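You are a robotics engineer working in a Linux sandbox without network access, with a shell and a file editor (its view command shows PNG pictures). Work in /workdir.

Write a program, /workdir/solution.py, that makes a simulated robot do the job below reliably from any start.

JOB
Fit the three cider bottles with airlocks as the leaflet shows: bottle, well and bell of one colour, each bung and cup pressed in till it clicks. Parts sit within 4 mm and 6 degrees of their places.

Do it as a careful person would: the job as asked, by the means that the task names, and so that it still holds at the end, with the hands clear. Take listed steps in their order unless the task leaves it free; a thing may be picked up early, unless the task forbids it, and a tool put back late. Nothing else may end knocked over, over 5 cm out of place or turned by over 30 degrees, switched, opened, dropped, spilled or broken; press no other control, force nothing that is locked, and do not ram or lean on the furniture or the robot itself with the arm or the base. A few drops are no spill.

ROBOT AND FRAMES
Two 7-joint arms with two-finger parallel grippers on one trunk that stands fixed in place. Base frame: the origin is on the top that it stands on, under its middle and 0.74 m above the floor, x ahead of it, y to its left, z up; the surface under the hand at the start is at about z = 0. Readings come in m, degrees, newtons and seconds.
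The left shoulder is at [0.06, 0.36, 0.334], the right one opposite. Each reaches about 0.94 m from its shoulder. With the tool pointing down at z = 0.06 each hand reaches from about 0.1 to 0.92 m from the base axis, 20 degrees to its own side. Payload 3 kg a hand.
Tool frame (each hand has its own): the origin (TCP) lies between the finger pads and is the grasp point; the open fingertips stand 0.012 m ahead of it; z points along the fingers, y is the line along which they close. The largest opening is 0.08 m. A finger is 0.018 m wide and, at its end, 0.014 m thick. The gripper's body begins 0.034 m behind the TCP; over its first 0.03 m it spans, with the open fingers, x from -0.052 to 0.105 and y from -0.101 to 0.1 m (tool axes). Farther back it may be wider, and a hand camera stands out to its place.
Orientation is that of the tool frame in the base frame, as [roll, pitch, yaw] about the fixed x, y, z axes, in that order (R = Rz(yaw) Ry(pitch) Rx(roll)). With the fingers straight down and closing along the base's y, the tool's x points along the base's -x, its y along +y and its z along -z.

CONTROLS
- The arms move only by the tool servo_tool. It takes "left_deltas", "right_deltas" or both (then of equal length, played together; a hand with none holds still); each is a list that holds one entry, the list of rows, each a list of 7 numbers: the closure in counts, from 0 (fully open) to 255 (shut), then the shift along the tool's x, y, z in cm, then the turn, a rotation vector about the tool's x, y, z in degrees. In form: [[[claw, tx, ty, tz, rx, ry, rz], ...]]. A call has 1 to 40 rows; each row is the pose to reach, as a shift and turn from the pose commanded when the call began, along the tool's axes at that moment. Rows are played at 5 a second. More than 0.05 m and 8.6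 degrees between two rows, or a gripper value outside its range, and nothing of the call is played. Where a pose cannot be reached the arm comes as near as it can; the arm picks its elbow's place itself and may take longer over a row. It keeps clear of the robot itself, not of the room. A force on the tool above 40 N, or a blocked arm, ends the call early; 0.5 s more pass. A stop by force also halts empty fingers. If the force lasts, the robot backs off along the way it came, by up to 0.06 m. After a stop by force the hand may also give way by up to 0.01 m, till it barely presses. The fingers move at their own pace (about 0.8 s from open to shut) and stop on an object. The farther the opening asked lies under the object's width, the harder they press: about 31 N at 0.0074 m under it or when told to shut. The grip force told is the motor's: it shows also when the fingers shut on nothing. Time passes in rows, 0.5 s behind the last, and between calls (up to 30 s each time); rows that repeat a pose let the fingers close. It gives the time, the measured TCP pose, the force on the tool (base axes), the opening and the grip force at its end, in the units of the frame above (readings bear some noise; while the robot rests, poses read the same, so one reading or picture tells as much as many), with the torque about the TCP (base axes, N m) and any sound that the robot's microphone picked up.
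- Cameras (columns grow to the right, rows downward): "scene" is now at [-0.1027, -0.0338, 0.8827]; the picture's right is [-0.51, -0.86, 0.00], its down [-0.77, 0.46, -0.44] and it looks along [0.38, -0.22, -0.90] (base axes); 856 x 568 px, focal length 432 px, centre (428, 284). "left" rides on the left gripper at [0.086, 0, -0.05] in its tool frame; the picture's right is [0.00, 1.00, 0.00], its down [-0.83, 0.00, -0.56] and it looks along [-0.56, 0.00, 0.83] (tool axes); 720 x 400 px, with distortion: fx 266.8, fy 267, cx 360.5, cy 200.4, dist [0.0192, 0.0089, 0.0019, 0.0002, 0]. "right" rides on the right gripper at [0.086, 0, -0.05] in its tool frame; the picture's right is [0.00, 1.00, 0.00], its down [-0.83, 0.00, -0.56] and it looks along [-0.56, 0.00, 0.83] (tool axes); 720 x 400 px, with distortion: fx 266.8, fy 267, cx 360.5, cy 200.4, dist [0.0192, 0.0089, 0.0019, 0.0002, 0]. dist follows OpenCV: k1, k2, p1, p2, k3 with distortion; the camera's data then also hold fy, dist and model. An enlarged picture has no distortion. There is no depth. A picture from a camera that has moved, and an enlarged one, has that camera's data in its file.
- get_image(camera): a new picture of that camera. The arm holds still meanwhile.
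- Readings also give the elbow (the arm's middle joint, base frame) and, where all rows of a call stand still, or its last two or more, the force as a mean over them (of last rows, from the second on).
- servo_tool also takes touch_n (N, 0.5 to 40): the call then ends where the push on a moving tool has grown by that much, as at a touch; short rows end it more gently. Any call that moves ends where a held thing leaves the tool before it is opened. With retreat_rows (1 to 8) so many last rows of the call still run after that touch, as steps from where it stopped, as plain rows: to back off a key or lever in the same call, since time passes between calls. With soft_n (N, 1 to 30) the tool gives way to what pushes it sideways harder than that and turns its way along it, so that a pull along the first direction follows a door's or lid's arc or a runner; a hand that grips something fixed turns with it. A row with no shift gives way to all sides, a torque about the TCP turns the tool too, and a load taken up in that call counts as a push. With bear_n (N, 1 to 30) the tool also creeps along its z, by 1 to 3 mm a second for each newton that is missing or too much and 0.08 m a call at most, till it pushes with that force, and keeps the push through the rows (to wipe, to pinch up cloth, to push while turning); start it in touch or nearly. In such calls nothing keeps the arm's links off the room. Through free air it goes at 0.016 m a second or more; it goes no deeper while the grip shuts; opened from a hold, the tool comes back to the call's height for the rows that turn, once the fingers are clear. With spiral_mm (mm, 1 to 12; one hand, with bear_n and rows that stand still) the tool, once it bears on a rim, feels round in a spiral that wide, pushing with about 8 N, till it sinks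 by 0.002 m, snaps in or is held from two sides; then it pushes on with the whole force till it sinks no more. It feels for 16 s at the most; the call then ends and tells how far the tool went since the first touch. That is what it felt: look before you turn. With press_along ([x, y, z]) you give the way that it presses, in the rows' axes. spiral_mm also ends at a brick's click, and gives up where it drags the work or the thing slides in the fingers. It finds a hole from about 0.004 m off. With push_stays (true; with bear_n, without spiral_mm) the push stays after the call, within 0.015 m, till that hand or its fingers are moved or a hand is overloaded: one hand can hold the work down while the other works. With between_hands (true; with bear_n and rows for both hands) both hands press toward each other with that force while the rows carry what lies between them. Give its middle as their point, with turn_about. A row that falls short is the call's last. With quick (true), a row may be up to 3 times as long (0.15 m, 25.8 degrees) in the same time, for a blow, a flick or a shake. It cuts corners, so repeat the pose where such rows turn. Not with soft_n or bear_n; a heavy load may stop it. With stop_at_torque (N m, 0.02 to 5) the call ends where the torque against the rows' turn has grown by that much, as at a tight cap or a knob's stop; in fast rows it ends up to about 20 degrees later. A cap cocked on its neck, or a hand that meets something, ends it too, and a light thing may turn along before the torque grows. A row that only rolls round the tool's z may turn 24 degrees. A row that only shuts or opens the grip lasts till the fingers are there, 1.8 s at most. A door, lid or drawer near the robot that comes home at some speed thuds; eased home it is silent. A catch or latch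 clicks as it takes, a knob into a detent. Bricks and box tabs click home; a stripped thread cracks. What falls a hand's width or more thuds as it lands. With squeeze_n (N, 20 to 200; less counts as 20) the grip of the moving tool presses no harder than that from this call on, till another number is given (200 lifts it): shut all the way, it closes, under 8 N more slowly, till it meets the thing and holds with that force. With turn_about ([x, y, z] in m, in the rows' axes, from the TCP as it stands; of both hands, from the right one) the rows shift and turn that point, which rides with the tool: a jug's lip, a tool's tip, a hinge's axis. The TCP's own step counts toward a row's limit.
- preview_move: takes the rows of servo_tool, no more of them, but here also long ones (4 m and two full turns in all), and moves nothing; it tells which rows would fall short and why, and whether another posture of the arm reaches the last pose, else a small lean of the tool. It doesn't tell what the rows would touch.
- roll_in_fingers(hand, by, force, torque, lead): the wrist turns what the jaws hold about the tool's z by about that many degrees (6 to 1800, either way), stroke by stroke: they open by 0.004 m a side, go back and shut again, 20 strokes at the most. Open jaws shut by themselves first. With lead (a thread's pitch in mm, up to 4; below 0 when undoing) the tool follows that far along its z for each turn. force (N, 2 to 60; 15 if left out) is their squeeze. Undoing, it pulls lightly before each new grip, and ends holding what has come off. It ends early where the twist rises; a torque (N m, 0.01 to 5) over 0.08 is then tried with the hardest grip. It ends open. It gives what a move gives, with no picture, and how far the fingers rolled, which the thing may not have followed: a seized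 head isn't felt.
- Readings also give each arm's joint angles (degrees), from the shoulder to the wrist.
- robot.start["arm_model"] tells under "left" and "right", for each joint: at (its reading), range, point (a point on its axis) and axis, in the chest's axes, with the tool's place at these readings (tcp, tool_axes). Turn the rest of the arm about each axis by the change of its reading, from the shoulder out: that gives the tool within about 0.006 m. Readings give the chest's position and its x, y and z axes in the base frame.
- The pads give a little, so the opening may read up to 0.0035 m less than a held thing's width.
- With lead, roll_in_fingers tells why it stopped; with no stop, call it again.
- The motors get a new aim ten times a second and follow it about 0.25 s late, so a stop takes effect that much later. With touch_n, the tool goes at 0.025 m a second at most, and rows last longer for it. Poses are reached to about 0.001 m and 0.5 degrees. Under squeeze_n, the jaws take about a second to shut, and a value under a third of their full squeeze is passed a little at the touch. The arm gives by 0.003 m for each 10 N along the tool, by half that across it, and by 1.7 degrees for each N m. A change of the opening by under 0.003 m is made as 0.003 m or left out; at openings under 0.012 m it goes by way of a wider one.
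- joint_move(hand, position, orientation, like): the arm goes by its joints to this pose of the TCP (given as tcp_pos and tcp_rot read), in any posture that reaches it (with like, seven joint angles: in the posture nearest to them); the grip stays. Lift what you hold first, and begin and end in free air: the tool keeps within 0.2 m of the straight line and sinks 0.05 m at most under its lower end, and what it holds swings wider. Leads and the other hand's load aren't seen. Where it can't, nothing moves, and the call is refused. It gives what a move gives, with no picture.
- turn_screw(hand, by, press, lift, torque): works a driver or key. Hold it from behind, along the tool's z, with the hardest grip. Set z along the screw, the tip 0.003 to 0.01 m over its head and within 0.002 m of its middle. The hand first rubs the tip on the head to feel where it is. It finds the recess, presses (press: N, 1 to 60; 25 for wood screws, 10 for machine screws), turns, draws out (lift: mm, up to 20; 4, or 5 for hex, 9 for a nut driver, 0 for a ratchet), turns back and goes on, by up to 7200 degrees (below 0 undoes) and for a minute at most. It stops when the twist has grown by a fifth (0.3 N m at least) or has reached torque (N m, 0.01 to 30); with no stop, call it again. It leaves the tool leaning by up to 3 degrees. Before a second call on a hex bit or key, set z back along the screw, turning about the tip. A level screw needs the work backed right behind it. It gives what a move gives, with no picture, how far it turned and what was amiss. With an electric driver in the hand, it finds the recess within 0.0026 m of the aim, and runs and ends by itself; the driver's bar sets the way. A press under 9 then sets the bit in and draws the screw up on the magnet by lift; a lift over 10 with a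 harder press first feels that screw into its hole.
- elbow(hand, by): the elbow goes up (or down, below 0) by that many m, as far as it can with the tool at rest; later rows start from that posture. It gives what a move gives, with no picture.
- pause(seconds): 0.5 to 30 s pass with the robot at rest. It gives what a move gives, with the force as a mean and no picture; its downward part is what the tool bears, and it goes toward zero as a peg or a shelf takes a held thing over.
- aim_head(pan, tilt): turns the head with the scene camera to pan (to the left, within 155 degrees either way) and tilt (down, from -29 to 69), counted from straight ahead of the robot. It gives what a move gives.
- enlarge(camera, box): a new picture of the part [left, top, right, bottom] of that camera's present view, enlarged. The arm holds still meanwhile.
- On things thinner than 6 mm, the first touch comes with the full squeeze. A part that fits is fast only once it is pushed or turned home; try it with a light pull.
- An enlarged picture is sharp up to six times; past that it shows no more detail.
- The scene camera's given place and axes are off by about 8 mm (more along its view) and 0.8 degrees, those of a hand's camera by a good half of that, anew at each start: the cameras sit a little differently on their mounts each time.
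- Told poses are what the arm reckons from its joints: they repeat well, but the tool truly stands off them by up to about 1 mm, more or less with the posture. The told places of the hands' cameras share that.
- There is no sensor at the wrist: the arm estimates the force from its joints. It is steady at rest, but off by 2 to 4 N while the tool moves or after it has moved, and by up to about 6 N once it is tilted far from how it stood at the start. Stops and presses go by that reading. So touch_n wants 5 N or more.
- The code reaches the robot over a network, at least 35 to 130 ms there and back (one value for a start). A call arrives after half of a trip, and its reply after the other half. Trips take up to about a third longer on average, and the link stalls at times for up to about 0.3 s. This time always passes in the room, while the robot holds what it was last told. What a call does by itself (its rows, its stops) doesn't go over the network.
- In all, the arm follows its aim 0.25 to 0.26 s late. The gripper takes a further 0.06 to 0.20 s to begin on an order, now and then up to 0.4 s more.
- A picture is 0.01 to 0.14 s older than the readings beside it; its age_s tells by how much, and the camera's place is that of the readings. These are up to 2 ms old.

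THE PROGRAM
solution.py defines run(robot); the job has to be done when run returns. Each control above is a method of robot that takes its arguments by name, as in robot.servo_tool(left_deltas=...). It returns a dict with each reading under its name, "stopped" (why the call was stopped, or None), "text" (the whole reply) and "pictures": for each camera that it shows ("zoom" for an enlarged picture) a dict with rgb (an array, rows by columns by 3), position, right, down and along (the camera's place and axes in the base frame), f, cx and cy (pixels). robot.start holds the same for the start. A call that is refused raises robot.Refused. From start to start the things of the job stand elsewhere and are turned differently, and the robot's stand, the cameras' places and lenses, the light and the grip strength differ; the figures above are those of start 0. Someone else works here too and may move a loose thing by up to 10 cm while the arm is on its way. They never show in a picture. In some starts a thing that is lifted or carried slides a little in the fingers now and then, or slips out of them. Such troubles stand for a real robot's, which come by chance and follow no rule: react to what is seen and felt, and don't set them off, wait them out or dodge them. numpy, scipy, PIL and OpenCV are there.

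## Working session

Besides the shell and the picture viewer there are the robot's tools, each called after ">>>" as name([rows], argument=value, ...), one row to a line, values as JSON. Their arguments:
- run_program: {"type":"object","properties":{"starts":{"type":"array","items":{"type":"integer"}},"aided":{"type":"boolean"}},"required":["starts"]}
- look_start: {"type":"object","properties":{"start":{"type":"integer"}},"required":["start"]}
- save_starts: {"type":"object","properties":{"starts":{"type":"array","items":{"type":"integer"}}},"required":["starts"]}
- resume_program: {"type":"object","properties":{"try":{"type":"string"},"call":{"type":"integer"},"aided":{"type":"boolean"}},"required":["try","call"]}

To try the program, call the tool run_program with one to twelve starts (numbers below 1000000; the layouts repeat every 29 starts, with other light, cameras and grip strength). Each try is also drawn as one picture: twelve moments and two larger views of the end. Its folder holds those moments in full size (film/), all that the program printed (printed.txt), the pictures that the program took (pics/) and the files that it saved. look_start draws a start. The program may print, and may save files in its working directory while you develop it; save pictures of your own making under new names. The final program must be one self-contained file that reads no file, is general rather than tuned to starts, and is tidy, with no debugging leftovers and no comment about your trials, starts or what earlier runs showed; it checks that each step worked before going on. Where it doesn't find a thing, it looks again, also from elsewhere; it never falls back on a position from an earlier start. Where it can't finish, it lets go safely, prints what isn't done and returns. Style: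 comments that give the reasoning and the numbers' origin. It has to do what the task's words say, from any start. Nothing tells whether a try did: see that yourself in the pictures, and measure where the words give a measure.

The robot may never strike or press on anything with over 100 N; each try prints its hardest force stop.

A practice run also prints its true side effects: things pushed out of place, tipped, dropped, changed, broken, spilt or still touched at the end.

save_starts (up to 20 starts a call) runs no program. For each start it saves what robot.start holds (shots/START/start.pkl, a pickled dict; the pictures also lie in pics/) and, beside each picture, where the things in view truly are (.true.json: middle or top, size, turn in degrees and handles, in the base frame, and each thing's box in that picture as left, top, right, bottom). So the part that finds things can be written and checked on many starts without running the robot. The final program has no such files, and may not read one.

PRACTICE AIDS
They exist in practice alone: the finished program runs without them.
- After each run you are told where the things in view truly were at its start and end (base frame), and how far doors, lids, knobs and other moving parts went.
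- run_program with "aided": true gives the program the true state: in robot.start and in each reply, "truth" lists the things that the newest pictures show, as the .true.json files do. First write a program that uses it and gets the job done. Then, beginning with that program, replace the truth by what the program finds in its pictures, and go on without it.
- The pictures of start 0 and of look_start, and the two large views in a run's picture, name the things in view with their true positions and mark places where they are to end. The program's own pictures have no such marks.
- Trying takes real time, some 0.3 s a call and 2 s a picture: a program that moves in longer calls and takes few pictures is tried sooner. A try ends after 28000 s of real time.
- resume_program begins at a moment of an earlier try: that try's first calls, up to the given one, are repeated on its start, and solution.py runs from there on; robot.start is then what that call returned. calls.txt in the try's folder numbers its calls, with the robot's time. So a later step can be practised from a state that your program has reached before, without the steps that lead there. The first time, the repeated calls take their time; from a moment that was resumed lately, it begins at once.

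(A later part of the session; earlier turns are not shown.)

```bash
cd /workdir && sed -n 300,620p src/g_job.py
```

```text
        """Frees the hand: the part goes to a free spot, or back to the pose origin."""
        part = arm.carried
        free = self.table.free_spots(part, [arm.side])
        goals = [rest_goal(part, spot, tilts) for tilts in SET_DOWN[part.kind] for spot in free]
        for goal in goals + [Goal(spun(origin), LIFT[part.kind])]:
            try:
                return self.set_down(arm, goal)
            except Trouble:
                if not arm.load:
                    raise
        # With no way to anywhere, it is lowered where it is till it rests on something.
        for drop in np.diff(np.r_[0:lowest(arm.carried):0.1, lowest(arm.carried)]):
            if arm.rise(-drop, 0.003, touch_n=TOUCH)["stopped"]:
                break
        raise Trouble(f"the {part} had to be left where it was", self.let_go(arm, arm.hold.width + 0.012).centre)

    # ------------------------------------------------------------ fitting
    def line_up(self, arm, colour):
        """Brings the held part to just above its seat and returns the tool pose that seats it; or None if the
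        part has turned so far in the fingers that the hand needs another stance. Part and base are
        measured in one picture, so that most of the camera's error drops out."""
        table, kind = self.table, arm.load.kind
        for clear in (0.01, 0.006):
            view = self.look_in_hand(arm, 0.05)
            base = table.seat(kind, colour)[1]
            if base:
                seen, support = table.measure(base.kind, colour, [view], arm.carried)
                table.seated[base.kind, colour] = seen if support > 0.3 else base
            if angle_between(arm.carried.axis, UP) > 8:
                return None
            T = aligned(arm.T, arm.load.T, table.seat(kind, colour)[0])
            arm.creep(shifted(T, (DEPTHS[kind] + clear) * UP))
        return T

    def enter(self, arm, T):
        """Lowers the held part toward the tool pose T till it bears, and feels round for the hole if it has
        met the rim. Tells whether it is in."""
        height, entered = T[2, 3], ENTERED[arm.load.kind]
        for feel in (False, True):
            if feel:
                arm.stay(bear_n=10, spiral_mm=5, press_along=(arm.T[:3, :3].T @ -UP).tolist())
                T = shifted(arm.T, (height - arm.T[2, 3]) * UP)
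            arm.glide(shifted(T, -0.005 * UP), 0.003, touch_n=TOUCH)
            # A touch may be no more than a rub on the way in, which a gentle push overcomes.
            if entered - 0.001 < arm.T[2, 3] - height < 0.018:
                arm.press(11, height + entered - 0.002)
            if arm.T[2, 3] - height < entered:
                return True
        return False

    def seat(self, arm, colour):
        """Fits the held part at the well of that colour, in up to three tries."""
        table, kind, clicks = self.table, arm.load.kind, arm.clicks
        for _ in range(3):
            stance = self.carry(arm, table.goal(kind, colour))
            hover, T = arm.T[2, 3], self.line_up(arm, colour)
            if T is not None and self.enter(arm, T):
                break
            arm.rise(hover - arm.T[2, 3])
        else:
            self.failed[arm.side].append(stance.T)
            raise Trouble(f"the {arm.load} does not find its hole")
        if kind in PUSH_FITS and arm.clicks == clicks:
            arm.press(PRESS, T[2, 3] - 0.005)
        table.seated[kind, colour] = self.let_go(arm, max(stance.opening, arm.hold.width + 0.012))
        part = table.seated[kind, colour]
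        self.confirm(kind, colour, [self.look_at(arm, part.centre, part.radius + 0.02)], arm.clicks > clicks)

    def proud(self, kind, colour, views, clicked=False):
        """By how much a fitted part stands proud of its seat, or None if the views do not show it there. It is
        sought over the seat and where the hand left it. After a click, a fainter picture will do."""
        table = self.table
        seat, left = table.seat(kind, colour)[0][:3, 3], table.seated[kind, colour].T[:3, 3]
        fits = [table.measure(kind, colour, views, foot=[x, y, seat[2] + height]) + (height,)
                for x, y, _ in (seat, left) for height in np.arange(0, DEPTHS[kind] + 0.001, 0.005)]
        part, support, _ = max(fits, key=lambda found: found[1] + 0.08 * (found[2] == 0))
        if support < (0.3 if clicked else PRESENT[kind]) or part.colour and colour_match(part, views, []) < 0.4:
            return None
        table.seated[kind, colour] = part
        return part.T[2, 3] - seat[2]

    def side_views(self, target, bearing=0):
        """Views of the stacks from the robot's side and slantwise from above, where nothing hides them."""
        for azimuth, (radius, height) in itertools.product((0, 35, -35), ((0.17, 0.17), (0.12, 0.25))):
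            eye = target + turn(UP, bearing + azimuth) @ [-radius, 0, height]
            for arm in (self.active, self.other(self.active)):
                if self.aim_camera(arm, eye, target, spread=180):
                    return [self.look_at(arm, target, radius) for radius in (0.16, 0.08)]
        return []

    def sight(self, kind, colour, views, clicked):
        """What proud tells from the views or, while that raises a doubt, from up to three other sides."""
        readings = [self.proud(kind, colour, views, clicked)] if views else []
        for bearing in (0, 45, -45):
            if not any(proud is not None and proud < 0.003 for proud in readings):
                views = self.side_views(self.table.seated[kind, colour].centre, bearing)
                readings.append(self.proud(kind, colour, views, clicked))
        return min((proud for proud in readings if proud is not None), default=None)

    def confirm(self, kind, colour, views=(), clicked=False):
        """Makes sure by eye that the part sits on its seat. A push fit that has not clicked is pressed from
        above. What still is not home counts as loose again."""
        table, proud, home = self.table, None, False
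        try:
            proud = self.sight(kind, colour, views, clicked)
            if proud is not None and kind in PUSH_FITS and not clicked:
                proud, clicked = None, self.press_home(kind, colour)
                proud = self.sight(kind, colour, (), clicked)
            home = proud is not None and proud < (0.002 if kind in PUSH_FITS and not clicked else 0.004)
        finally:
            part = table.seated[kind, colour]
            if not home:
                del table.seated[kind, colour]
                table.loose += [] if proud is None else [part]
        if not home:
            raise Trouble(f"the {part} does not sit on its seat", part.centre)

    def press_home(self, kind, colour):
        """Presses a part down with the fingertips, 18 mm apart so that they bear on a bung's top as well as
        on a cup's rim. Tells whether it clicked."""
        part, seat = self.table.seated[kind, colour], self.table.seat(kind, colour)[0]
        hold = Hold(pose(turn([0, 1, 0], 180), (part.size[2] + TIP) * UP), 0.018, 0)
        options = []
        for scope in self.scopes(self.table):
            scope = scope.without(part)
            options += [(stance.cost + scope.delay, scope.side, stance)
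                        for stance in stances(scope, hold, *picking(scope, hold, part), 0.02)]
        if not options:
            return False
        _, side, stance = min(options, key=lambda option: option[0])
        arm = self.arms[side]
        self.use(arm)
        arm.grip(hold.width)
        self.go(arm, stance.back)
        clicks, floor = arm.clicks, stance.T[2, 3] - (part.T[2, 3] - seat[2, 3]) - 0.004
        arm.creep(shifted(stance.T, 0.012 * UP))
        arm.rise(floor - arm.T[2, 3], 0.003, touch_n=TOUCH)
        arm.press(PRESS, floor)
        felt = arm.T[2, 3] > floor + 0.0005
        arm.rise(BACK)
        if not felt and arm.clicks == clicks:
            raise Trouble(f"no {kind} is felt on its seat", part.centre)
        return arm.clicks > clicks

    def transfer(self, move, colour=None):
        """Picks a part and fits it at the well of that colour or, with no colour, takes it to the move's goal."""
        arm = self.arms[move.side]
        try:
            part = self.pick(arm, move.part, move.pick)
        except Trouble:
            self.failed[arm.side].append(move.pick.T)
            raise
        try:
            arm.rise(LIFT[part.kind])
            self.look_in_hand(arm)
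            if colour:
                self.seat(arm, colour)
            elif move.goal.pushed:
                self.rake(arm, move.goal, part.T)
            else:
                self.set_down(arm, move.goal)
        except Trouble:
            if arm.load:
                self.failed[arm.side] += [move.pick.T, move.place.T]
                arm.rise(0.04)
                self.put_away(arm, part.T)
            raise

    # ------------------------------------------------------------ deciding what to do next
    def direct_move(self, table, part, colours, bound=np.inf):
        """The best move of the part to its seat at one of those wells, and that well's colour."""
        best, grasps = (None, None), Grasps(self.scopes(table), part, HOLDS)
        for colour in [colour for colour in colours if part.colour in (None, colour)]:
            move = grasps.best_move(table.goal(part.kind, colour), bound)
            if move:
                best, bound = (move, colour), move.cost
        return best

    def prospect(self, part, T):
        """What it will cost to seat the part from the pose T when its turn comes."""
        table = self.table.foreseen(part, T)
        colours = [colour for colour in table.vacant(part.kind) if part.colour in (None, colour)]
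        move, _ = self.direct_move(table, table.loose[-1], colours[-1:], 2 * AWKWARD)
        return move.cost if move else np.inf

    def move_aside(self, part):
        """The best move of the part to a free spot, from which it can be seated well; and both costs summed."""
        best, bound, grasps = None, np.inf, Grasps(self.scopes(self.table), part, ALL_HOLDS)
        for spot in self.table.free_spots(part):
            for tilts in SET_DOWN[part.kind]:
                move = grasps.best_move(rest_goal(part, spot, tilts), bound - 1.5)
                if move:
                    # After a pinch, a second move with a firm hold is better than a long way.
                    worst = AWKWARD - 2 if move.pick.hold.pinch else 3 * AWKWARD
                    cost = move.cost + min(self.prospect(part, move.place.T @ move.place.hold.T), worst)
                    if cost < bound:
                        best, bound = move, cost
            if best and bound < best.cost + 3:
                break
        return best, bound

    def make_room(self, part):
        """A move of the neighbour that keeps the hands from the part, or None."""
        table = self.table
        near = sorted((p for p in table.loose if p is not part), key=lambda p: p.distance(part.centre[None])[0])[:4]
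        for count in range(len(near) + 1):
            if Grasps(self.scopes(table.without(near[:count])), part, ALL_HOLDS).exist():
                return next((move for move, _ in map(self.move_aside, near[:count][::-1]) if move), None)
        return None

    def raking(self, part):
        """A move that pushes the part to a roomier place, or None. Where no grasp fits, a fingertip has no room
        either, so a cup or a bell serves as a stick: a cup's wide mouth keeps a round part before it best."""
        table, best = self.table, None
        sticks = [Grasps(self.scopes(table), stick, HOLDS) for stick in table.loose
                  if stick.kind in ("cup", "bell") and stick is not part and part.kind != "bottle"]
        for sweep, flip in itertools.product(table.shifts(part)[:12], (180, 0)):
            for grasps in sticks:
                goal = table.push_goal(grasps.part, flip, part, sweep)
                best = goal and grasps.best_move(goal, best.cost if best else DESPERATE) or best
            if best and best.cost < AWKWARD:
                break
        return best

    def clear_rack(self):
        """A move of a part that lies in a well or would be walled in by the bottles, or None."""
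        table = self.table
        room = {part: min(table.room(part, colour) for colour in table.vacant("bottle"))
                for part in table.loose if part.kind != "bottle"}
        for part in sorted(room, key=room.get):
            in_well = table.in_well(part)
            if in_well or all(np.linalg.norm(part.centre - place) > 0.01 for place in self.passed):
                later = np.inf if in_well else self.prospect(part, part.T)
                move, cost = self.move_aside(part) if later > AWKWARD - 2 else (None, np.inf)
                if move and cost - move.cost < later - 2:
                    return move
                move = later > 2 * AWKWARD and self.make_room(part)
                if move:
                    return move
                if in_well:
                    raise self.doubt([part], f"no way is found to take the {part} out of the rack")
                self.passed.append(part.centre)
        return None

    def next_move(self, kind):
        """The move that seats one more part of that kind, and its well's colour; or a move toward that."""
        table = self.table
        move = kind == "bottle" and self.clear_rack()
        if move:
            return move, None
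        parts, colours = [p for p in table.loose if p.kind == kind], table.vacant(kind)
        parts = [p for p in parts if p.toppled] or parts  # it may lie in the way of the others
        # A cup is held from the side, and the middle bottle is best reached while its neighbours are bare.
        if kind == "cup" and table.colours[1] in colours:
            colours = [table.colours[1]]
        best = None, None
        for part in parts:
            found = self.direct_move(table, part, colours, best[0].cost if best[0] else np.inf)
            best = found if found[0] else best
        if best[0] and best[0].cost < AWKWARD:
            return best
        move, cost = min(map(self.move_aside, parts), key=lambda found: found[1])
        if best[0] and not cost < best[0].cost + 2:
            return best
        move = move or next(filter(None, map(self.make_room, parts)), None)
        if not move or move.cost > DESPERATE:
            move = next(filter(None, map(self.raking, parts)), move)
        if not move:
            raise self.doubt(parts, f"no way is found to take a {kind}")
        return move, None

    def doubt(self, parts, text):
        """The parts may have been seen wrongly: forgets them, so that they are looked for anew."""
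        self.table.loose = [part for part in self.table.loose if part not in parts]
        return Trouble(text, parts[0].centre)

    def inspect(self):
        """Looks over the finished stacks. A bell is the one part that a knock could have taken off its seat."""
        table = self.table
        views = self.side_views(table.seat("bell", table.colours[1])[0][:3, 3])[:1]
        for colour in COLOURS:
            self.confirm("bell", colour, views)

    def work(self):
        """Goes through the leaflet's steps. Each mishap is met by looking and planning anew, and the number
        of moves is bounded at several times the twelve that the job takes."""
        near, sought, troubles = None, [], 0
        for _ in range(60):
            try:
                if not self.table:
                    self.survey()
                table = self.table
                if not table.step:
                    return self.inspect()
                if table.missing() != sought or table.lacking():
                    self.hunt(near, 50 * troubles)
                    sought = table.missing()
                if table.lacking():
                    troubles += 4  # a hunt in vain takes as long as several other mishaps
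                    raise Trouble(f"a {table.step} is not to be found", near)
                if table.step:
                    self.transfer(*self.next_move(table.step))
            except Trouble as trouble:
                print(f"Trying anew: {trouble}.")
                near, troubles = trouble.near, troubles + 1
                if troubles > 25:
                    break
        return None

    def run(self):
        self.work()
        for arm in (self.active, self.other(self.active)):
            try:
                self.park(arm)
            except Trouble as trouble:
                print(f"Not parked: {trouble}.")
        undone = [f"{kind} at the {colour} well" for kind in ORDER for colour in COLOURS
                  if not self.table or colour in self.table.vacant(kind)]
        print(f"Not done: {', '.join(undone)}." if undone else "All three bottles are fitted with their airlocks.")
```

```bash
cd /workdir && cat src/d_plan.py src/d_grasp.py
```

```text
# ---------------------------------------------------------------- planning
HOME = np.array([0, -20, 0, 130, 0, 65, -45.0])  # elbow up, fingers down, the last joint at mid range
SPAN = np.array([90, 70, 90, 120, 90, 90, 150.0])  # how far from HOME a joint begins to look contorted
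PACE = np.array([1, 1, 1, 1, 1, 1, 0.6])  # the last joint swings little, so its travel counts less
PARKED = np.array([-55, -35, 0, 115, 0, 100, -45.0])  # swung to its own side, the hand over 0.5 m up
WALLS = np.array([0.76, 0.78])  # the room's walls stand beyond this x and y
FAR = 0.06  # gaps wider than this are all alike
# Tries at a route: how many postures to sample (none: to grope), the gap kept on the way (the arm follows a
# planned posture only to within some degrees), and by how much a narrower gap at an end has to widen with each degree.
ATTEMPTS = ((60, 0.03, 0.0005), (300, 0.03, 0.0005), (0, 0.024, 0.0003), (0, 0.018, 0.0002), (0, 0.012, 0.00005))
STRIDE = 2.5  # degrees between the postures that are checked along a way


def shortfall(value, least, ample):
    """A cost that is 0 from ample on, grows to 1 at least, and is infinite below that."""
    with np.errstate(invalid="ignore"):
        return np.where(value >= least, np.clip((ample - value) / (ample - least), 0, 1) ** 2, np.inf)


def travel(a, b):
    return np.abs((a - b) * PACE).max(-1)


def posture_cost(q):
    """Keeps joints off their limits, and the arm from stretching out or folding the hand onto the forearm."""
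    margin = np.minimum(q - np.maximum(Q_LOW, [-180, -180, -180, 25, -180, -180, -220]),
                        np.minimum(Q_HIGH, [180, 180, 180, 180, 180, 160, 180]) - q)
    cost = 2 * shortfall(margin, 2.5, 14).sum(-1) + 0.25 * (((q - HOME) / SPAN) ** 2).sum(-1)
    return np.where(np.isnan(cost), np.inf, cost)


def slide(side, q, shift, steps=8):
    """The postures (steps, n, 7) through which servo_tool takes q (n, 7) when it shifts the tool in a
    straight line: it uses the least joint motion."""
    F = frames(side, q)
    start, path = F[:, 6], []
    for step in range(1, steps + 1):
        axes = F[..., :3, 2] * SIGN[side][:, None]
        J = np.concatenate([np.cross(axes, F[:, 6:, :3, 3] - F[..., :3, 3]), axes], -1)
        twist = 0.5 * np.cross(F[:, 6, :3, :3], start[:, :3, :3], axis=1).sum(-1)
        error = np.concatenate([start[:, :3, 3] + shift * step / steps - F[:, 6, :3, 3], twist], -1)
        gain = np.linalg.solve(np.swapaxes(J, 1, 2) @ J + 1e-5 * np.eye(6), error[..., None])
        q = q + np.degrees(J @ gain)[..., 0]
        F = frames(side, q)
        path.append(q)
    path = np.array(path)
    path[:, np.linalg.norm(start[:, :3, 3] + shift - F[:, 6, :3, 3], axis=1) > 0.006] = np.nan
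    return path


def shortest_way(nodes, free):
    """The postures that lead from the first of the nodes to the second, or None. An edge is checked only
    once it lies on the shortest way; each stop costs like 20 degrees."""
    length = cdist(nodes * PACE, nodes * PACE) ** 1.2 + 20 ** 1.2
    length[0, 1], checked = np.inf, set()
    for _ in range(200):
        far, before = dijkstra(length, indices=0, return_predecessors=True)
        if np.isinf(far[1]):
            break
        way = [1]
        while way[0]:
            way.insert(0, before[way[0]])
        for i, j in zip(way, way[1:]):
            if (i, j) not in checked and not free(nodes[i], nodes[j]):
                length[i, j] = length[j, i] = np.inf
                break
            checked.add((i, j))
        else:
            return list(nodes[way[1:]])
    return None


def lineage(nodes, before, k):
    """The postures of a tree from number k back to its root."""
    line = [nodes[k]]
    while k:
        k = before[k]
        line.append(nodes[k])
    return line


def straightened(way, free):
    """The way, less its first posture and all that a free straight line can skip."""
    stops = [0]
    while stops[-1] < len(way) - 1:
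        last = stops[-1]
        stops.append(next((k for k in range(len(way) - 1, last + 1, -1) if free(way[last], way[k])), last + 1))
    return [way[k] for k in stops[1:]]


class Scope:
    """What one arm can do among the obstacles, while the other arm stands as the spheres other tell.
    The tool poses in failed have gone wrong before, and delay is the cost of bringing this arm into play."""

    def __init__(self, side, obstacles, other, failed=(), delay=0.0):
        self.side, self.obstacles, self.other, self.failed, self.delay = side, obstacles, other, failed, delay

    def without(self, *things):
        return Scope(self.side, [o for o in self.obstacles if o not in things], self.other, self.failed, self.delay)

    def misgivings(self, T):
        """A cost for tool poses that are much like one that has failed."""
        cost = np.zeros(len(T))
        for F in self.failed:
            alike = (T[:, :3, :3] * F[:3, :3]).sum((1, 2)) > 1 + 2 * math.cos(math.radians(25))
            cost += 3 * (alike & (np.linalg.norm(T[:, :3, 3] - F[:3, 3], axis=1) < 0.015))
        return cost

    def gaps(self, centres, radii, trust=1.0):
        """For each set of spheres (..., n, 3), its least distance to the table, the walls and each obstacle in
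        turn. The table's height is known better than any place, so its distance may be counted trust times."""
        things = list(filter(None, (POST, *GUARDS, self.other, *self.obstacles)))
        p, r = centres.reshape(-1, 3), np.broadcast_to(radii, centres.shape[:-1]).ravel()
        count, square = centres.shape[-2], (p ** 2).sum(1)
        gaps = np.full((len(things) + 2, len(p) // count), FAR)
        gaps[-2:] = np.array([(p[:, 2] - r) * trust, (WALLS - p[:, :2]).min(1) - r]).reshape(2, -1, count).min(-1)
        for gap, thing in zip(gaps, things):
            c = thing.centre
            near = np.flatnonzero(square - 2 * (p @ c) + c @ c < (thing.radius + FAR + r) ** 2)
            if len(near):
                np.minimum.at(gap, near // count, thing.distance(p[near]) - r[near] - thing.berth)
        return gaps.T.reshape(*centres.shape[:-2], len(gaps))

    def hand_gaps(self, T, hand, trust=1.0):
        return self.gaps(carried(T, hand[:, :3]), hand[:, 3], trust)

    def hand_gap(self, T, hand, trust=1.0):
        return self.hand_gaps(T, hand, trust).min(-1)

    def arm_gaps(self, q, trust=1.0):
        """The gaps of the links, that of the palm to the other arm, and those of the wrist and palm to the own
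        arm. The robot guards against the last itself, so they may be counted trust times."""
        F = frames(self.side, q)
        links, radii = arm_centres(self.side, F), ARM_BALLS[:, 3]
        palm, palm_radii = carried(F[..., 6, :, :], PALM_BALLS[WIDEST, :3]), PALM_BALLS[WIDEST, 3]
        d = self.other.distance(palm.reshape(-1, 3)).reshape(palm.shape[:-1]) - palm_radii - self.other.berth
        own = [d.min(-1)]
        for a, ra, near, slack in ((palm, palm_radii, ARM_LINK <= 1, -0.015), (palm, palm_radii, ARM_LINK == 4, 0.015),
                                   (links[..., ARM_LINK >= 4, :], radii[ARM_LINK >= 4], ARM_LINK <= 1, -0.005)):
            d = np.linalg.norm(a[..., None, :] - links[..., None, near, :], axis=-1) - ra[:, None] - radii[near]
            own.append(trust * (d.min((-1, -2)) + slack))
        return np.concatenate([self.gaps(links[..., ARM_LINK >= 2, :], radii[ARM_LINK >= 2]), np.stack(own, -1)], -1)

    def arm_cost(self, q):
        cost = posture_cost(q)
        fine = np.isfinite(cost)
        if fine.any():
            cost[fine] += 2 * shortfall(self.arm_gaps(q[fine]).min(-1), 0.008, 0.045)
        return cost

    def reach(self, T, shifts=(), keep=2):
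        """The best postures for the tool poses T (n, 4, 4) from which the tool can also make each of the
        straight shifts (n, 3). Returns the index of the pose, the cost, and the posture at the pose and at
        the end of each shift."""
        q = postures(self.side, T[:, None], np.arange(-200, 115, 9.0)).reshape(len(T), -1, 7)
        cost = posture_cost(q)
        best = np.argsort(cost, 1)[:, :14]
        q = np.take_along_axis(q, best[..., None], 1)
        cost = self.arm_cost(q)
        best = np.argsort(cost, 1)[:, :keep]
        index, rank = np.nonzero(np.isfinite(np.take_along_axis(cost, best, 1)))
        q, cost = q[index, best[index, rank]], cost[index, best[index, rank]]
        ends = [q]
        for shift in shifts:
            path = slide(self.side, q, np.broadcast_to(shift, (len(T), 3))[index])
            cost = np.maximum(cost, self.arm_cost(path[1::2]).max(0))
            ends.append(path[-1])
        fine = np.isfinite(cost)
        return index[fine], cost[fine], np.array(ends)[:, fine]

    def route(self, start, goal, hand, upright=None):
        """Postures that lead from start to goal by straight lines of the joints, or None. The tool-axes
        direction upright, if given, stays within 15 degrees of the vertical."""
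        def gaps(q):
            T = frames(self.side, q)[:, 6]
            return np.concatenate([self.arm_gaps(q, 3)] + [self.hand_gaps(T, balls)
                                                           for balls in np.split(hand, [len(PALM_BALLS)])], 1)

        def clear(q):
            # Near both ends each gap is what it is, and has to widen from there.
            near = np.minimum(*(gap + widening * travel(q, end)[:, None] for end, gap in zip((start, goal), at_ends)))
            level = upright is None or frames(self.side, q)[:, 6, 2, :3] @ upright > math.cos(0.26)
            return (gaps(q) >= np.minimum(near - 0.002, transit)).all(1) & level

        def free(a, b):
            return clear(np.linspace(a, b, 2 + int(travel(a, b) / STRIDE))).all()

        at_ends, rng = gaps(np.array([start, goal])), np.random.default_rng(0)
        for count, transit, widening in ATTEMPTS:
            if free(start, goal):
                return [goal]
            if count:
                nodes = self.stepping_stones(start, goal, count, rng)
                way = shortest_way(np.concatenate([[start, goal], nodes[clear(nodes)]]), free)
            else:
                way = straightened(self.grope(start, goal, clear, rng), free)
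            if way:
                return way
        return None

    def grope(self, start, goal, clear, rng):
        """A way out of nooks, or an empty one: trees of clear postures grow from both ends till they meet. They
        shoot by turns toward each other, every which way, and along straight shifts of the tool, mostly upward."""
        trees = [[start[None], [0]], [goal[None], [0]]]  # the postures, and the number of the one before each
        for k in range(600):
            (nodes, before), others, manner = trees[k % 2], trees[1 - k % 2][0], k // 2 % 3
            own, aims = (np.outer([len(nodes), len(others)], rng.random(24) ** 0.3)).astype(int)  # mostly young ones
            if manner == 0:
                targets = others[aims]
            elif manner == 1:
                targets = nodes[own] + rng.normal(0, 45, (24, 7))
            else:
                targets = slide(self.side, nodes[own], rng.normal([0, 0, 0.05], 0.025, (24, 3)), 4)[-1]
            roots = cdist(targets * PACE, nodes * PACE).argmin(1)
            shares = np.minimum(np.outer(np.arange(1, 11) * STRIDE, 1 / (travel(targets, nodes[roots]) + 1e-9)), 1)
            shoots = nodes[roots] + shares[..., None] * (targets - nodes[roots])
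            fine = np.isfinite(posture_cost(shoots))
            fine[fine] = clear(shoots[fine])
            for shoot, count in enumerate(fine.cumprod(0).sum(0)):
                if manner == 0 and count and shares[count - 1, shoot] == 1:
                    halves = lineage(*trees[k % 2], roots[shoot]), lineage(*trees[1 - k % 2], aims[shoot])
                    return halves[k % 2][::-1] + halves[1 - k % 2]
                if count:
                    nodes = trees[k % 2][0] = np.vstack([nodes, shoots[count - 1, shoot]])
                    before.append(roots[shoot])
        return []

    def stepping_stones(self, start, goal, count, rng):
        """Postures to go by: raised from both ends, raised from the line between them, and strewn about it."""
        ends = np.repeat([start, goal], 6, 0)
        raised = slide(self.side, ends, np.outer(np.tile(np.arange(1, 7) * 0.05, 2), UP))[-1]
        between = start + rng.random((count, 1)) * (goal - start)
        strewn = between + rng.random((count, 1)) * (HOME - between) * 0.6 + rng.normal(0, 14, (count, 7))
        T = frames(self.side, np.where(rng.random((count, 1)) < 0.5, start, goal))[:, 6]
        spun = Rotation.from_rotvec(np.outer(rng.normal(0, 1.0, count), UP)).as_matrix() @ T[:, :3, :3]
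        places = frames(self.side, between)[:, 6, :3, 3] + rng.normal(0, 0.07, (count, 3))
        places[:, 2] = rng.uniform(0.3, 0.55, count)
        q = postures(self.side, pose(spun, places)[:, None], np.arange(-200, 115, 9.0)).reshape(count, -1, 7)
        level = q[np.arange(count), np.argmin(posture_cost(q) + np.nan_to_num(travel(q, between[:, None])) / 60, 1)]
        nodes = np.concatenate([raised, strewn, level])
        return nodes[np.isfinite(posture_cost(nodes))]



# ---------------------------------------------------------------- choosing grasps
# Grips square to a part's axis: the height of the pads' middle, the part's width there (m), and a cost.
GRIPS = {
    "bottle": [(0.156, 0.0286, 0), (0.085, 0.058, 3), (0.07, 0.058, 3), (0.097, 0.058, 3.3), (0.055, 0.058, 3.3)],
    "bung": [(0.0265, 0.031, 0), (0.03, 0.031, 0.5), (0.0225, 0.031, 0.2), (0.005, 0.018, 0.6)],
    "cup": [(0.052, 0.0374, 0), (0.059, 0.0374, 0.15), (0.066, 0.0374, 0.35), (0.073, 0.0374, 0.9),
            (0.045, 0.0374, 0.1), (0.038, 0.0374, 0.4), (0.012, 0.0174, 0.6)],
    "bell": [(0.0515, 0.018, 0), (0.054, 0.018, 0.3), (0.011, 0.024, 0.3), (0.038, 0.041, 1.5)],
}
# Pairs of opposite corners of a part's outline (mm), and a cost: grips that will do to move it out of a tight spot.
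CORNERS = {
    "bottle": [],
    "bung": [((0, 32), (0, 0), 0), ((15.5, 32), (-15.5, 15), 0.3), ((15.5, 32), (-9, 4), 0.6)],
    "cup": [((18.7, 77), (-18.7, 31), 0.3), ((0, 77), (0, 0), 3)],
    "bell": [((0, 56), (0, 0), 0), ((20.5, 38), (-12, 0), 0.6)],
}
MARGINS = ((0.018, 0.0), (0.012, 0.25), (0.007, 0.9))  # how much wider than the part the fingers open, and the cost
BACK = 0.09  # the hand comes in, and leaves, along its fingers from this far off
LIFT = {"bottle": 0.11, "bung": 0.08, "cup": 0.08, "bell": 0.08}  # clears wells and lying parts
HOVER = 0.03  # of a part's foot over the rim that it is to enter

# T is the part's pose in tool axes; a pinch takes it lightly, with the very fingertips.
Hold = namedtuple("Hold", "T width cost pinch", defaults=[False])
# A tool pose with the hand's opening there, and the postures BACK from it and straight above it.
Stance = namedtuple("Stance", "cost hold T opening back above")
# The poses that will do for a part, the height that it comes down from, and the part that takes it, if any.
# A part that serves as a stick goes on from there by a level sweep, and drives the pushed part before it.
Goal = namedtuple("Goal", "poses rise base sweep pushed", defaults=[None, np.zeros(3), None])
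Move = namedtuple("Move", "cost side part goal pick place")


def holds(kind, pairs, offsets, step):
    """The ways to hold a part between pairs of points of its outline, with the hand slanted about the line
    between them in steps (degrees). The offsets tell how far that line may lie off the pads' middle, along
    the tool's x and z, and at what cost."""
    out = []
    for (a, b, cost), (x, z, extra), slant in itertools.product(pairs, offsets, np.arange(180, -180, -step)):
        width, skew = math.dist(a, b), math.degrees(math.atan2(b[1] - a[1], a[0] - b[0]))
        R = turn([0, 1, 0], 180 - slant) @ turn([1, 0, 0], skew)
        T, hand = pose(R, [x, 0, PAD + z] - R @ np.r_[0, np.add(a, b) / 2]), hand_balls(width + 0.004)
        if z and (kind == "bottle" or not 40 < abs(slant) < 140):
            continue
        if (Thing(kind, T).distance(hand[:, :3]) - hand[:, 3]).min() > 0.001:
            # From above, a push runs along the fingers and the camera sees the part from the side.
            awkward = (2.0 if kind in ("bottle", "bung") else 0.5) * (min(abs(slant), 120) / 90) ** 2
            # Pads that stick out past its top hold the part by a corner, and it slowly turns in them.
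            overhang = apply(np.linalg.inv(T), PAD * UP)[2] > Thing(kind, T).size[2]
            out.append(Hold(T, width, cost + extra + min(awkward, 1.2) + 1.5 * overhang))
    return out


def square_pairs(kind):
    return [((width / 2, height), (-width / 2, height), cost) for height, width, cost in GRIPS[kind]]


def makeshifts(kind):
    """Holds that are tried only where the ordinary ones have little room: finer slants, the pads' edges, and
    the corners. A bung may also be pinched by its top edge, which is all that stands out of a well: those holds
    put the pads' lowest corners level with that edge, and the hand feels its way down from there."""
    pairs = square_pairs(kind)
    for a, b, cost in CORNERS[kind]:
        pairs += [(*np.array([a, b]) / 1000, cost), (*np.array([b, a]) * [-0.001, 0.001], cost)]
    found = holds(kind, pairs, ((0, 0, 2), (0, 0.005, 2.5), (0.005, 0, 3), (-0.005, 0, 3)), 7.5)
    for slant in np.arange(-45, 76, 7.5) if kind == "bung" else ():
        R = turn([0, 1, 0], 180 - slant)
        found.append(Hold(pose(R, [-0.007 * np.sign(slant), 0, TIP] - R @ (0.0322 * UP)), 0.031, 4 + abs(slant) / 60, True))
    return found


HOLDS = {kind: holds(kind, square_pairs(kind), ((0, 0, 0), (0, 0.005, 0.7)), 15) for kind in ORDER}
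ALL_HOLDS = {kind: HOLDS[kind] + makeshifts(kind) for kind in ORDER}


def suits(hold, part):
    """Only an upright bung can be pinched, and a toppled bottle would swing round if taken by its neck."""
    return angle_between(part.axis, UP) < 15 if hold.pinch else hold.width > 0.05 or not part.toppled


def spun(T, step=10):
    """The pose of a round part, turned about its axis in steps; the first has its y level."""
    R = pointing(unit(T[:3, 2]))
    return pose(np.array([R @ turn(UP, a) for a in range(-90, 270, step)]), T[:3, 3])


def swung(T, axis, foot):
    """The pose of a round part with that axis and foot, turned as little as may be from the pose T."""
    return pose(Rotation.align_vectors([unit(axis)], T[None, :3, 2])[0].as_matrix() @ T[:3, :3], foot)


def aligned(tool, held, seat):
    """The tool pose, turned as little as may be from tool, that brings the round part held to the seat."""
    return swung(tool @ held, seat[:3, 2], seat[:3, 3]) @ np.linalg.inv(held)


def hand_costs(scope, hold, T, rise):
    """For each tool pose: the cost of the little room that the hand has there, on its way in and on its
    way up, and the best opening."""
    cost, opening, shut = np.full(len(T), np.inf), np.zeros(len(T)), np.zeros(len(T))
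    near = np.flatnonzero(carried(T, PALM_BALLS[WIDEST, :3])[..., 2].min(1) > 0.02)
    for z in (0, rise / 2, rise):
        if len(near):
            gap = scope.hand_gap(shifted(T[near], z * UP), hand_balls(hold.width), 2)
            shut[near] = np.minimum(shut[near], gap) if z else gap
            near = near[gap > 0.0015]
    for margin, extra in MARGINS:
        near, wide = np.flatnonzero((shut > 0.0015) & (cost > extra)), min(hold.width + margin, FULL_OPEN)
        if len(near):
            way = np.array([shifted(T[near], -d * T[near, :3, 2]) for d in (0, 0.015, 0.04, BACK)])
            least = np.minimum(shut[near], scope.hand_gap(way, hand_balls(wide), 2).min(0))
            value = extra + 3 * shortfall(least, 0.0015, 0.012)
            better = value < cost[near]
            cost[near[better]], opening[near[better]] = value[better], wide
    return cost, opening


def picking(scope, hold, part, step=10):
    """The tool poses that take the part in that hold, with their hand_costs."""
    T = spun(part.T, step) @ np.linalg.inv(hold.T)
    return T, *hand_costs(scope, hold, T, LIFT[part.kind])


def placing(scope, hold, goal):
    """The tool poses that put a held part at the goal, with their hand_costs. The fingers may come right up to
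    the base: if they meet it in the last millimetres, the part is in, and can be pressed from above."""
    T = goal.poses @ np.linalg.inv(hold.T)
    cost, opening = hand_costs(scope.without(goal.base), hold, T, goal.rise)
    if goal.base is not None:
        hand = hand_balls(hold.width)
        cost = cost + 6 * shortfall((goal.base.distance(apply(T[0], hand[:, :3])) - hand[:, 3]).min(), -0.004, 0.003)
    for share in (0.25, 0.5, 0.75, 1) if goal.pushed else ():
        cost = np.maximum(cost, hand_costs(scope, hold, shifted(T, share * goal.sweep), goal.rise)[0])
    return T, cost, opening


def stances(scope, hold, T, cost, opening, rise, sweep=np.zeros(3)):
    """The tool poses, with their hand_costs, that the arm can take: the cheapest first."""
    fine = np.flatnonzero(np.isfinite(cost))
    if not len(fine):
        return []
    shifts = [-BACK * T[fine, :3, 2], rise * UP] + [sweep] * bool(sweep.any())
    index, effort, (_, back, above, *_) = scope.reach(T[fine], shifts)
    effort = effort + (cost + scope.misgivings(T))[fine[index]]
    return sorted((Stance(e, hold, T[k], opening[k], b, a) for k, e, b, a in zip(fine[index], effort, back, above)),
                  key=lambda stance: stance.cost)


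class Grasps:
    """The ways in which the arms can take one part in one of the holds, worked out as they are asked for."""

    def __init__(self, scopes, part, choice):
        self.scopes, self.part = [scope.without(part) for scope in scopes], part
        self.holds = [hold for hold in choice[part.kind] if suits(hold, part)]
        self.either = Scope(None, self.scopes[0].obstacles, None)  # the room for a hand is the same for both arms
        self.room = functools.cache(lambda k: picking(self.either, self.holds[k], part, 10 if choice is HOLDS else 5))
        self.picks = functools.cache(lambda k, scope: stances(scope, self.holds[k], *self.room(k), LIFT[part.kind]))

    def exist(self):
        return any(self.picks(k, scope) for k in range(len(self.holds)) for scope in self.scopes)

    def best_move(self, goal, bound=np.inf):
        """The cheapest way, under the bound, to take the part to the goal, or None. The room for the hand is
        quick to tell, so the arm's postures are worked out only for holds that may still win."""
        queue, best, patience = sorted((hold.cost, k, None) for k, hold in enumerate(self.holds)), None, 12
        # Two postures cost about 0.6 at best; a move that is hardly cheaper is not worth the search.
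        while queue and patience and queue[0][0] + 0.6 < 0.85 * bound:
            _, k, place = heapq.heappop(queue)
            hold, room = self.holds[k], self.room(k)[1].min()
            if place is None:
                if hold.cost + room < bound:
                    place = placing(self.either, hold, goal)
                    heapq.heappush(queue, (hold.cost + room + place[1].min(), k, place))
                continue
            for scope in self.scopes:
                picks = self.picks(k, scope)[:6]
                places = stances(scope, hold, *place, goal.rise, goal.sweep)[:12] if picks else []
                for a, b in itertools.product(picks, places):
                    cost = hold.cost + a.cost + b.cost + travel(a.above, b.above) / 250 + scope.delay
                    cost += 30 * hold.pinch * math.dist(a.T[:3, 3], b.T[:3, 3])  # a pinch does not last for long
                    if cost < bound:
                        best, bound = Move(cost, scope.side, self.part, goal, a, b), cost
            patience -= best is not None
        return best
```

```bash
cd /workdir && cat tmp/state.py; cat tmp/rec.py; cat src/dev_rec.py src/dev_snap.py src/dev_main.py; ls runs | tail -30
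```

```text
"""state.py RUN : replay and write snap.pkl;  load(run, n, K) -> Job at that snapshot"""
import sys, os, pickle; sys.path.insert(0,'/workdir/tmp')
import rec, replay, numpy as np
def path(run):
    p=replay.full(run)+'/snap.pkl'
    return p if os.path.exists(p) else '/workdir/tmp/snap_'+os.path.basename(replay.full(run))+'.pkl'
def make(run,stop=None):
    d=replay.full(run); m=replay.module(d+'/solution.py'); m.dev=lambda *a:None
    ns={'pickle':pickle}; exec(open('/workdir/src/dev_snap.py').read(),ns); f=open(path(run),'wb')
    R=replay.Rep(rec.load(d),stop); job=m.Job(R)
    tr=m.Job.transfer
    def t(s,*a): ns['snapshot'](s,R.n,'move',f); return tr(s,*a)
    m.Job.transfer=t; init=m.Trouble.__init__
    def i(s,text,near=None): init(s,text,near); ns['snapshot'](job,R.n,text,f)
    m.Trouble.__init__=i
    try: job.run()
    except replay.End as e: print(run,e)
def snaps(run):
    f=open(path(run),'rb'); out=[]
    while True:
        try: out.append(pickle.load(f))
        except EOFError: return out
def load(run,n,K,k=0):
    s=[x for x in snaps(run) if x['n']>=n][k]; print('snapshot',s['n'],s['tag'])
    job=K.Job(type('R',(),{'start':s['readings']})); th=lambda a:a and K.Thing(*a)
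    F=[th(a) for a in s['fixed']]; t=job.table=K.Table(F[0],s['colours'],F[1],F[2])
    t.loose=[th(a) for a in s['loose']]; t.seated={k:th(v) for k,v in s['seated'].items()}
    job.failed,job.passed,job.active=s['failed'],s['passed'],job.arms[s['active']]
    for side,a in s['arms'].items():
        arm=job.arms[side]; arm.claw,arm.hold,arm.load,arm.mount,arm.grey=a['claw'],a['hold'] and K.Hold(*a['hold']),th(a['load']),a['mount'],a['grey']
    return job
def views(run,job,K,lo,hi):
    L=rec.load(replay.full(run),rgb=False); import glob,cv2
    files=sorted(glob.glob(replay.full(run)+'/pics/*.png'),key=lambda f:int(os.path.basename(f).split('_')[0]))[3:]
    R=dict(L[0][2]); V=[]
    for n,(name,k,r) in enumerate(L[1:],1):
        if not isinstance(r,dict): continue
        fn=[files.pop(0) for c in r['pictures']]
        if name=='enlarge' and lo<=n<=hi:
            arms={s:K.Arm(None,s,dict(R)) for s in K.SIDES}; a=arms[k['camera']]; a.mount,a.grey=job.arms[a.side].mount,job.arms[a.side].grey
            p=dict(r['pictures']['zoom'],rgb=np.ascontiguousarray(cv2.imread(fn[0])[:,:,::-1]))
            body=np.concatenate([K.POST.balls]+[K.body_balls(b.side,b.q,K.hand_balls(b.opening)) for b in arms.values()])
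            if p['f']>1.1*K.FOCAL: body=body[np.linalg.norm(body[:,:3]-(a.T@K.CAMERA)[:3,3],axis=1)-body[:,3]<.25]
            v=K.View(p,a,body); v.n,v.file=n,fn[0]; V.append(v)
        elif name not in('enlarge','preview_move'): R.update(r)
    return V
if __name__=='__main__':
    for r in sys.argv[1:]: make(r)
import pickle,glob,cv2,numpy as np
def load(run,rgb=True):
    L=[]; f=open(run+'/log.pkl','rb')
    while True:
        try: L.append(pickle.load(f))
        except Exception: break
    if rgb:
        import os
        files=sorted(glob.glob(run+'/pics/*.png'),key=lambda f:int(os.path.basename(f).split('_')[0]))[3:]
        for n,(name,k,r) in enumerate(L):
            if isinstance(r,dict):
                for c,p in r['pictures'].items():
                    fn=f'{run}/pics/000_{c}.png' if n==0 else files.pop(0) if files else ''
                    p['file']=fn; im=cv2.imread(fn) if fn else None
                    p['rgb']=None if im is None else np.ascontiguousarray(im[:,:,::-1])
    return L
def views_of(L,K):
    R=dict(L[0][2]); arms={s:K.Arm(None,s,R) for s in K.SIDES}; V=[]
    for n,(name,k,r) in enumerate(L):
        if not isinstance(r,dict): continue
        if name=='enlarge':
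            a=arms[k['camera']]
            v=K.View(r['pictures']['zoom'],a,np.concatenate([K.body_balls(b.side,b.q,b.hand) for b in arms.values()]+[K.POST.balls])); v.n=n; v.truth=r.get('truth'); v.box=k['box']; v.tool=a.T; V.append(v)
        elif name!='get_image': R.update(r)
    return arms,V

def draw(K,view,things,scale=1.0,crop=None,col=(0,255,255),hide=True):
    im=np.ascontiguousarray((np.clip(view.rgb,0,1)*255).astype(np.uint8)[:,:,::-1]); o=np.zeros(2)
    if crop is not None:
        c,r=crop; uv=view.project(np.array([c]))[0]; h=r/view.pixel(c); o=uv-h; scale=scale/(2*h)
        im=cv2.warpAffine(im,np.array([[scale,0,-o[0]*scale],[0,scale,-o[1]*scale]]),(int(2*h*scale+.5),)*2,flags=cv2.INTER_CUBIC)
    elif scale!=1: im=cv2.resize(im,None,fx=scale,fy=scale,interpolation=cv2.INTER_CUBIC); o=-np.ones(2)*(scale-1)/2/scale
    for t in things:
        c=K.Contour(t,view)
        if not len(c.points): continue
        for p in (view.project(K.apply(t.T,c.points))-o)*scale:
            cv2.circle(im,(int(p[0]*8),int(p[1]*8)),8,col,-1,cv2.LINE_AA,3)
    return im
RUNS=['016_start116','018_start117','017_start118','017_start119','018_start120','016_start121','018_start122','018_start124','018_start126','018_start128','018_start132','018_start139','018_start140','018_start142','018_start143','018_start144']
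def truths(L):
    T={}
    for n,k,r in L:
        if isinstance(r,dict):
            for t in r.get('truth') or []:
                T[(t['name'],tuple(np.round(t.get('middle',t.get('centre',[0])),2)))]=t
    return list(T.values())
def calibrated(run,K):
    import os,pickle
    L=load('/workdir/runs/'+run); arms,V=views_of(L,K); fn=f'/workdir/tmp/cal_{run}.pkl'
    for a in arms.values(): a.grey=K.grey_of([v for v in V if v.arm is a][0])
    if os.path.exists(fn):
        T,m=pickle.load(open(fn,'rb')); rack=K.Thing('rack',T)
        for s in arms: arms[s].mount=m[s]
    else:
        rack,cols=K.find_wells(V[0],[0.3,0],(0.25,0.6)); rack=K.calibrate(rack,V[:17])
        pickle.dump((rack.T,{s:a.mount for s,a in arms.items()}),open(fn,'wb'))
    return L,arms,V,rack


import pickle, time
np.set_printoptions(precision=4, suppress=True, linewidth=170)
_dev = []
def dev(*a):
    if not _dev: _dev.append(open('dev.txt', 'w'))
    print(*a, file=_dev[0], flush=True)
class Recorder:
    def __init__(s, robot):
        s.r = robot; s.Refused = robot.Refused; s.start = robot.start; s.f = open('log.pkl', 'wb'); s.n = 0; s.seen = None
        s.dump(('start', {}, robot.start))
    def dump(s, e):
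        name, k, r = e
        if isinstance(r, dict):
            r = dict(r); r['pictures'] = {c: {a: b for a, b in p.items() if a != 'rgb'} for c, p in r.get('pictures', {}).items()}
        pickle.dump((name, k, r), s.f); s.f.flush()
    def __getattr__(s, name):
        def f(**k):
            s.n += 1
            try: r = getattr(s.r, name)(**k)
            except s.Refused as e:
                s.dump((name, k, str(e))); dev(f'[{s.n}] REFUSED', name, e); raise
            s.dump((name, k, r)); s.last = r
            if r.get('truth'): s.seen = r['truth']
            ex = [l for l in r['text'].split('\n') if l and not l.startswith(('left_', 'right_', 'chest', 'head', 't:', 'stops so far', 'left joints', 'right joints'))]
            if ex and name not in ('enlarge', 'get_image') and ex != ['every row is in reach']: dev(f'[{s.n}]', name, [e.replace('the force on the tool changed by as much as was asked', 'TOUCH').split('; the commanded')[0] for e in ex])
            return r
        return f
def snapshot(job, n, tag, f):
    th = lambda t: t and (t.kind, t.T, t.colour)
    t = job.table
    if t:
        pickle.dump(dict(n=n, tag=tag, colours=t.colours, fixed=[th(x) for x in t.fixed[:3]], loose=[th(x) for x in t.loose],
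            seated={k: th(v) for k, v in t.seated.items()}, failed=job.failed, passed=job.passed, active=job.active.side,
            readings={k: v for k, v in job.active.readings.items() if k != 'pictures'},
            arms={s: dict(claw=a.claw, hold=a.hold and tuple(a.hold), load=th(a.load), mount=a.mount, grey=a.grey) for s, a in job.arms.items()}), f); f.flush()


def _truth(rec, part):
    ts = [t for t in (getattr(rec, 'seen', None) or []) if part.kind in t['name'] and (not part.colour or part.colour in t['name'])]
    if not ts:
        return ''
    t = min(ts, key=lambda t: np.linalg.norm(np.array(t.get('middle', t.get('centre'))) - part.centre))
    c = np.array(t.get('middle', t.get('centre')))
    return f"err {np.round((part.centre - c) * 1000, 1)} tilt {angle_between(part.axis, UP):.1f}/{t.get('tilt')}"


_job = []
def _snap(tag):
    if len(_job) == 1: _job.append(open('snap.pkl', 'wb'))
    if _job: snapshot(_job[0], _job[0].robot.n, tag, _job[1])


def _wrap(name, after, snap=False):
    f = getattr(Job, name)
    def g(self, *a, **k):
        if snap: _snap(name)
        r = f(self, *a, **k)
        dev(f'[{self.robot.n}] t={self.arms["left"].readings["t"]:.0f}', name, after(self, r, *a))
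        return r
    setattr(Job, name, g)


def _sup(s, arm, v): return fit(arm.carried, [v], (0.0005,), (1e-5,) * 6)[1]
def _slant(T): return round(math.degrees(math.atan2(T[0, 2], -T[2, 2])))
def _height(T): return round(1000 * apply(np.linalg.inv(T), PAD * UP)[2], 1)
_wrap('survey', lambda s, r: [(str(p), np.round(p.centre, 3).tolist(), round(angle_between(p.axis, UP))) for p in s.table.loose])
_wrap('hunt', lambda s, r, *a: f'missing {s.table.missing()} cpu {time.process_time():.0f}', True)
_wrap('relocate', lambda s, r, p, v, *a: f'{r} {_truth(s.robot, r)} sup {fit(r, v, (0.0007,), (1e-5,) * 6)[1]:.2f}', True)
_wrap('held', lambda s, r, arm, v: f'{"SLIP " * (arm.hold.T is arm.load.T)}sup {_sup(s, arm, v):.2f} slant {_slant(arm.load.T)} h {_height(arm.load.T)} y {arm.load.T[1, 3] * 1000:.1f}/{arm.load.T[1, 2]:.2f} w {arm.opening:.4f} g {arm.read("grip_force")} {_truth(s.robot, arm.carried)}', True)
_wrap('proud', lambda s, r, kind, colour, v, *a: f'{kind} {colour} {None if r is None else round(r * 1000, 1)} sup {s.table.measure(kind, colour, v)[1]:.2f} col {colour_match(s.table.seated[kind, colour], v, []) if v else 0:.2f} {_truth(s.robot, s.table.seated[kind, colour])}', True)
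_wrap('enter', lambda s, r, arm, T: f'{r} short {np.round((arm.T[:3, 3] - T[:3, 3]) * 1000, 1)} F {arm.force}')
_wrap('press_home', lambda s, r, *a: r)
_wrap('line_up', lambda s, r, arm, c: (lambda b: b and f'base {_truth(s.robot, b)}')(s.table.seat(arm.load.kind, c)[1]))
_press = Arm.press
def _pr(self, force, floor):
    n = self.robot.n; _press(self, force, floor)
    dev(f'[{self.robot.n}] press {force} steps {self.robot.n - n} above floor {(self.T[2, 3] - floor) * 1000:.1f} F {self.force}')
Arm.press = _pr
_transfer = Job.transfer
def _tr(self, move, colour=None):
    _snap('move')
    dev(f'[{self.robot.n}] MOVE {move.part} {move.goal.pushed and f'PUSHES {move.goal.pushed} by {np.round(move.goal.sweep, 3)} ' or ''}at {np.round(move.part.centre, 3)} tilt {angle_between(move.part.axis, UP):.0f} -> {colour or np.round(move.place.T[:3, 3], 3)} {move.side} cost {move.cost:.1f} slant {_slant(move.pick.hold.T)} h {_height(move.pick.hold.T)} cpu {time.process_time():.0f}')
    return _transfer(self, move, colour)
Job.transfer = _tr


_init = Trouble.__init__
def _ti(self, text, near=None):
    _init(self, text, near)
    if _dev: dev('TROUBLE', text, near); _snap(text)
Trouble.__init__ = _ti


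def run(robot):
    _job[:] = [Job(Recorder(robot))]
    _job[0].run()
026_start290
026_start291
026_start294
026_start295
026_start297
026_start298
026_start299
026_start300
027_start292
027_start293
027_start296
027_start301
027_start302
027_start303
028_start304
028_start305
028_start306
028_start307
028_start308
028_start309
028_start320
028_start330
029_start310
029_start311
029_start312
029_start313
029_start314
029_start315
029_start316
029_start317
```

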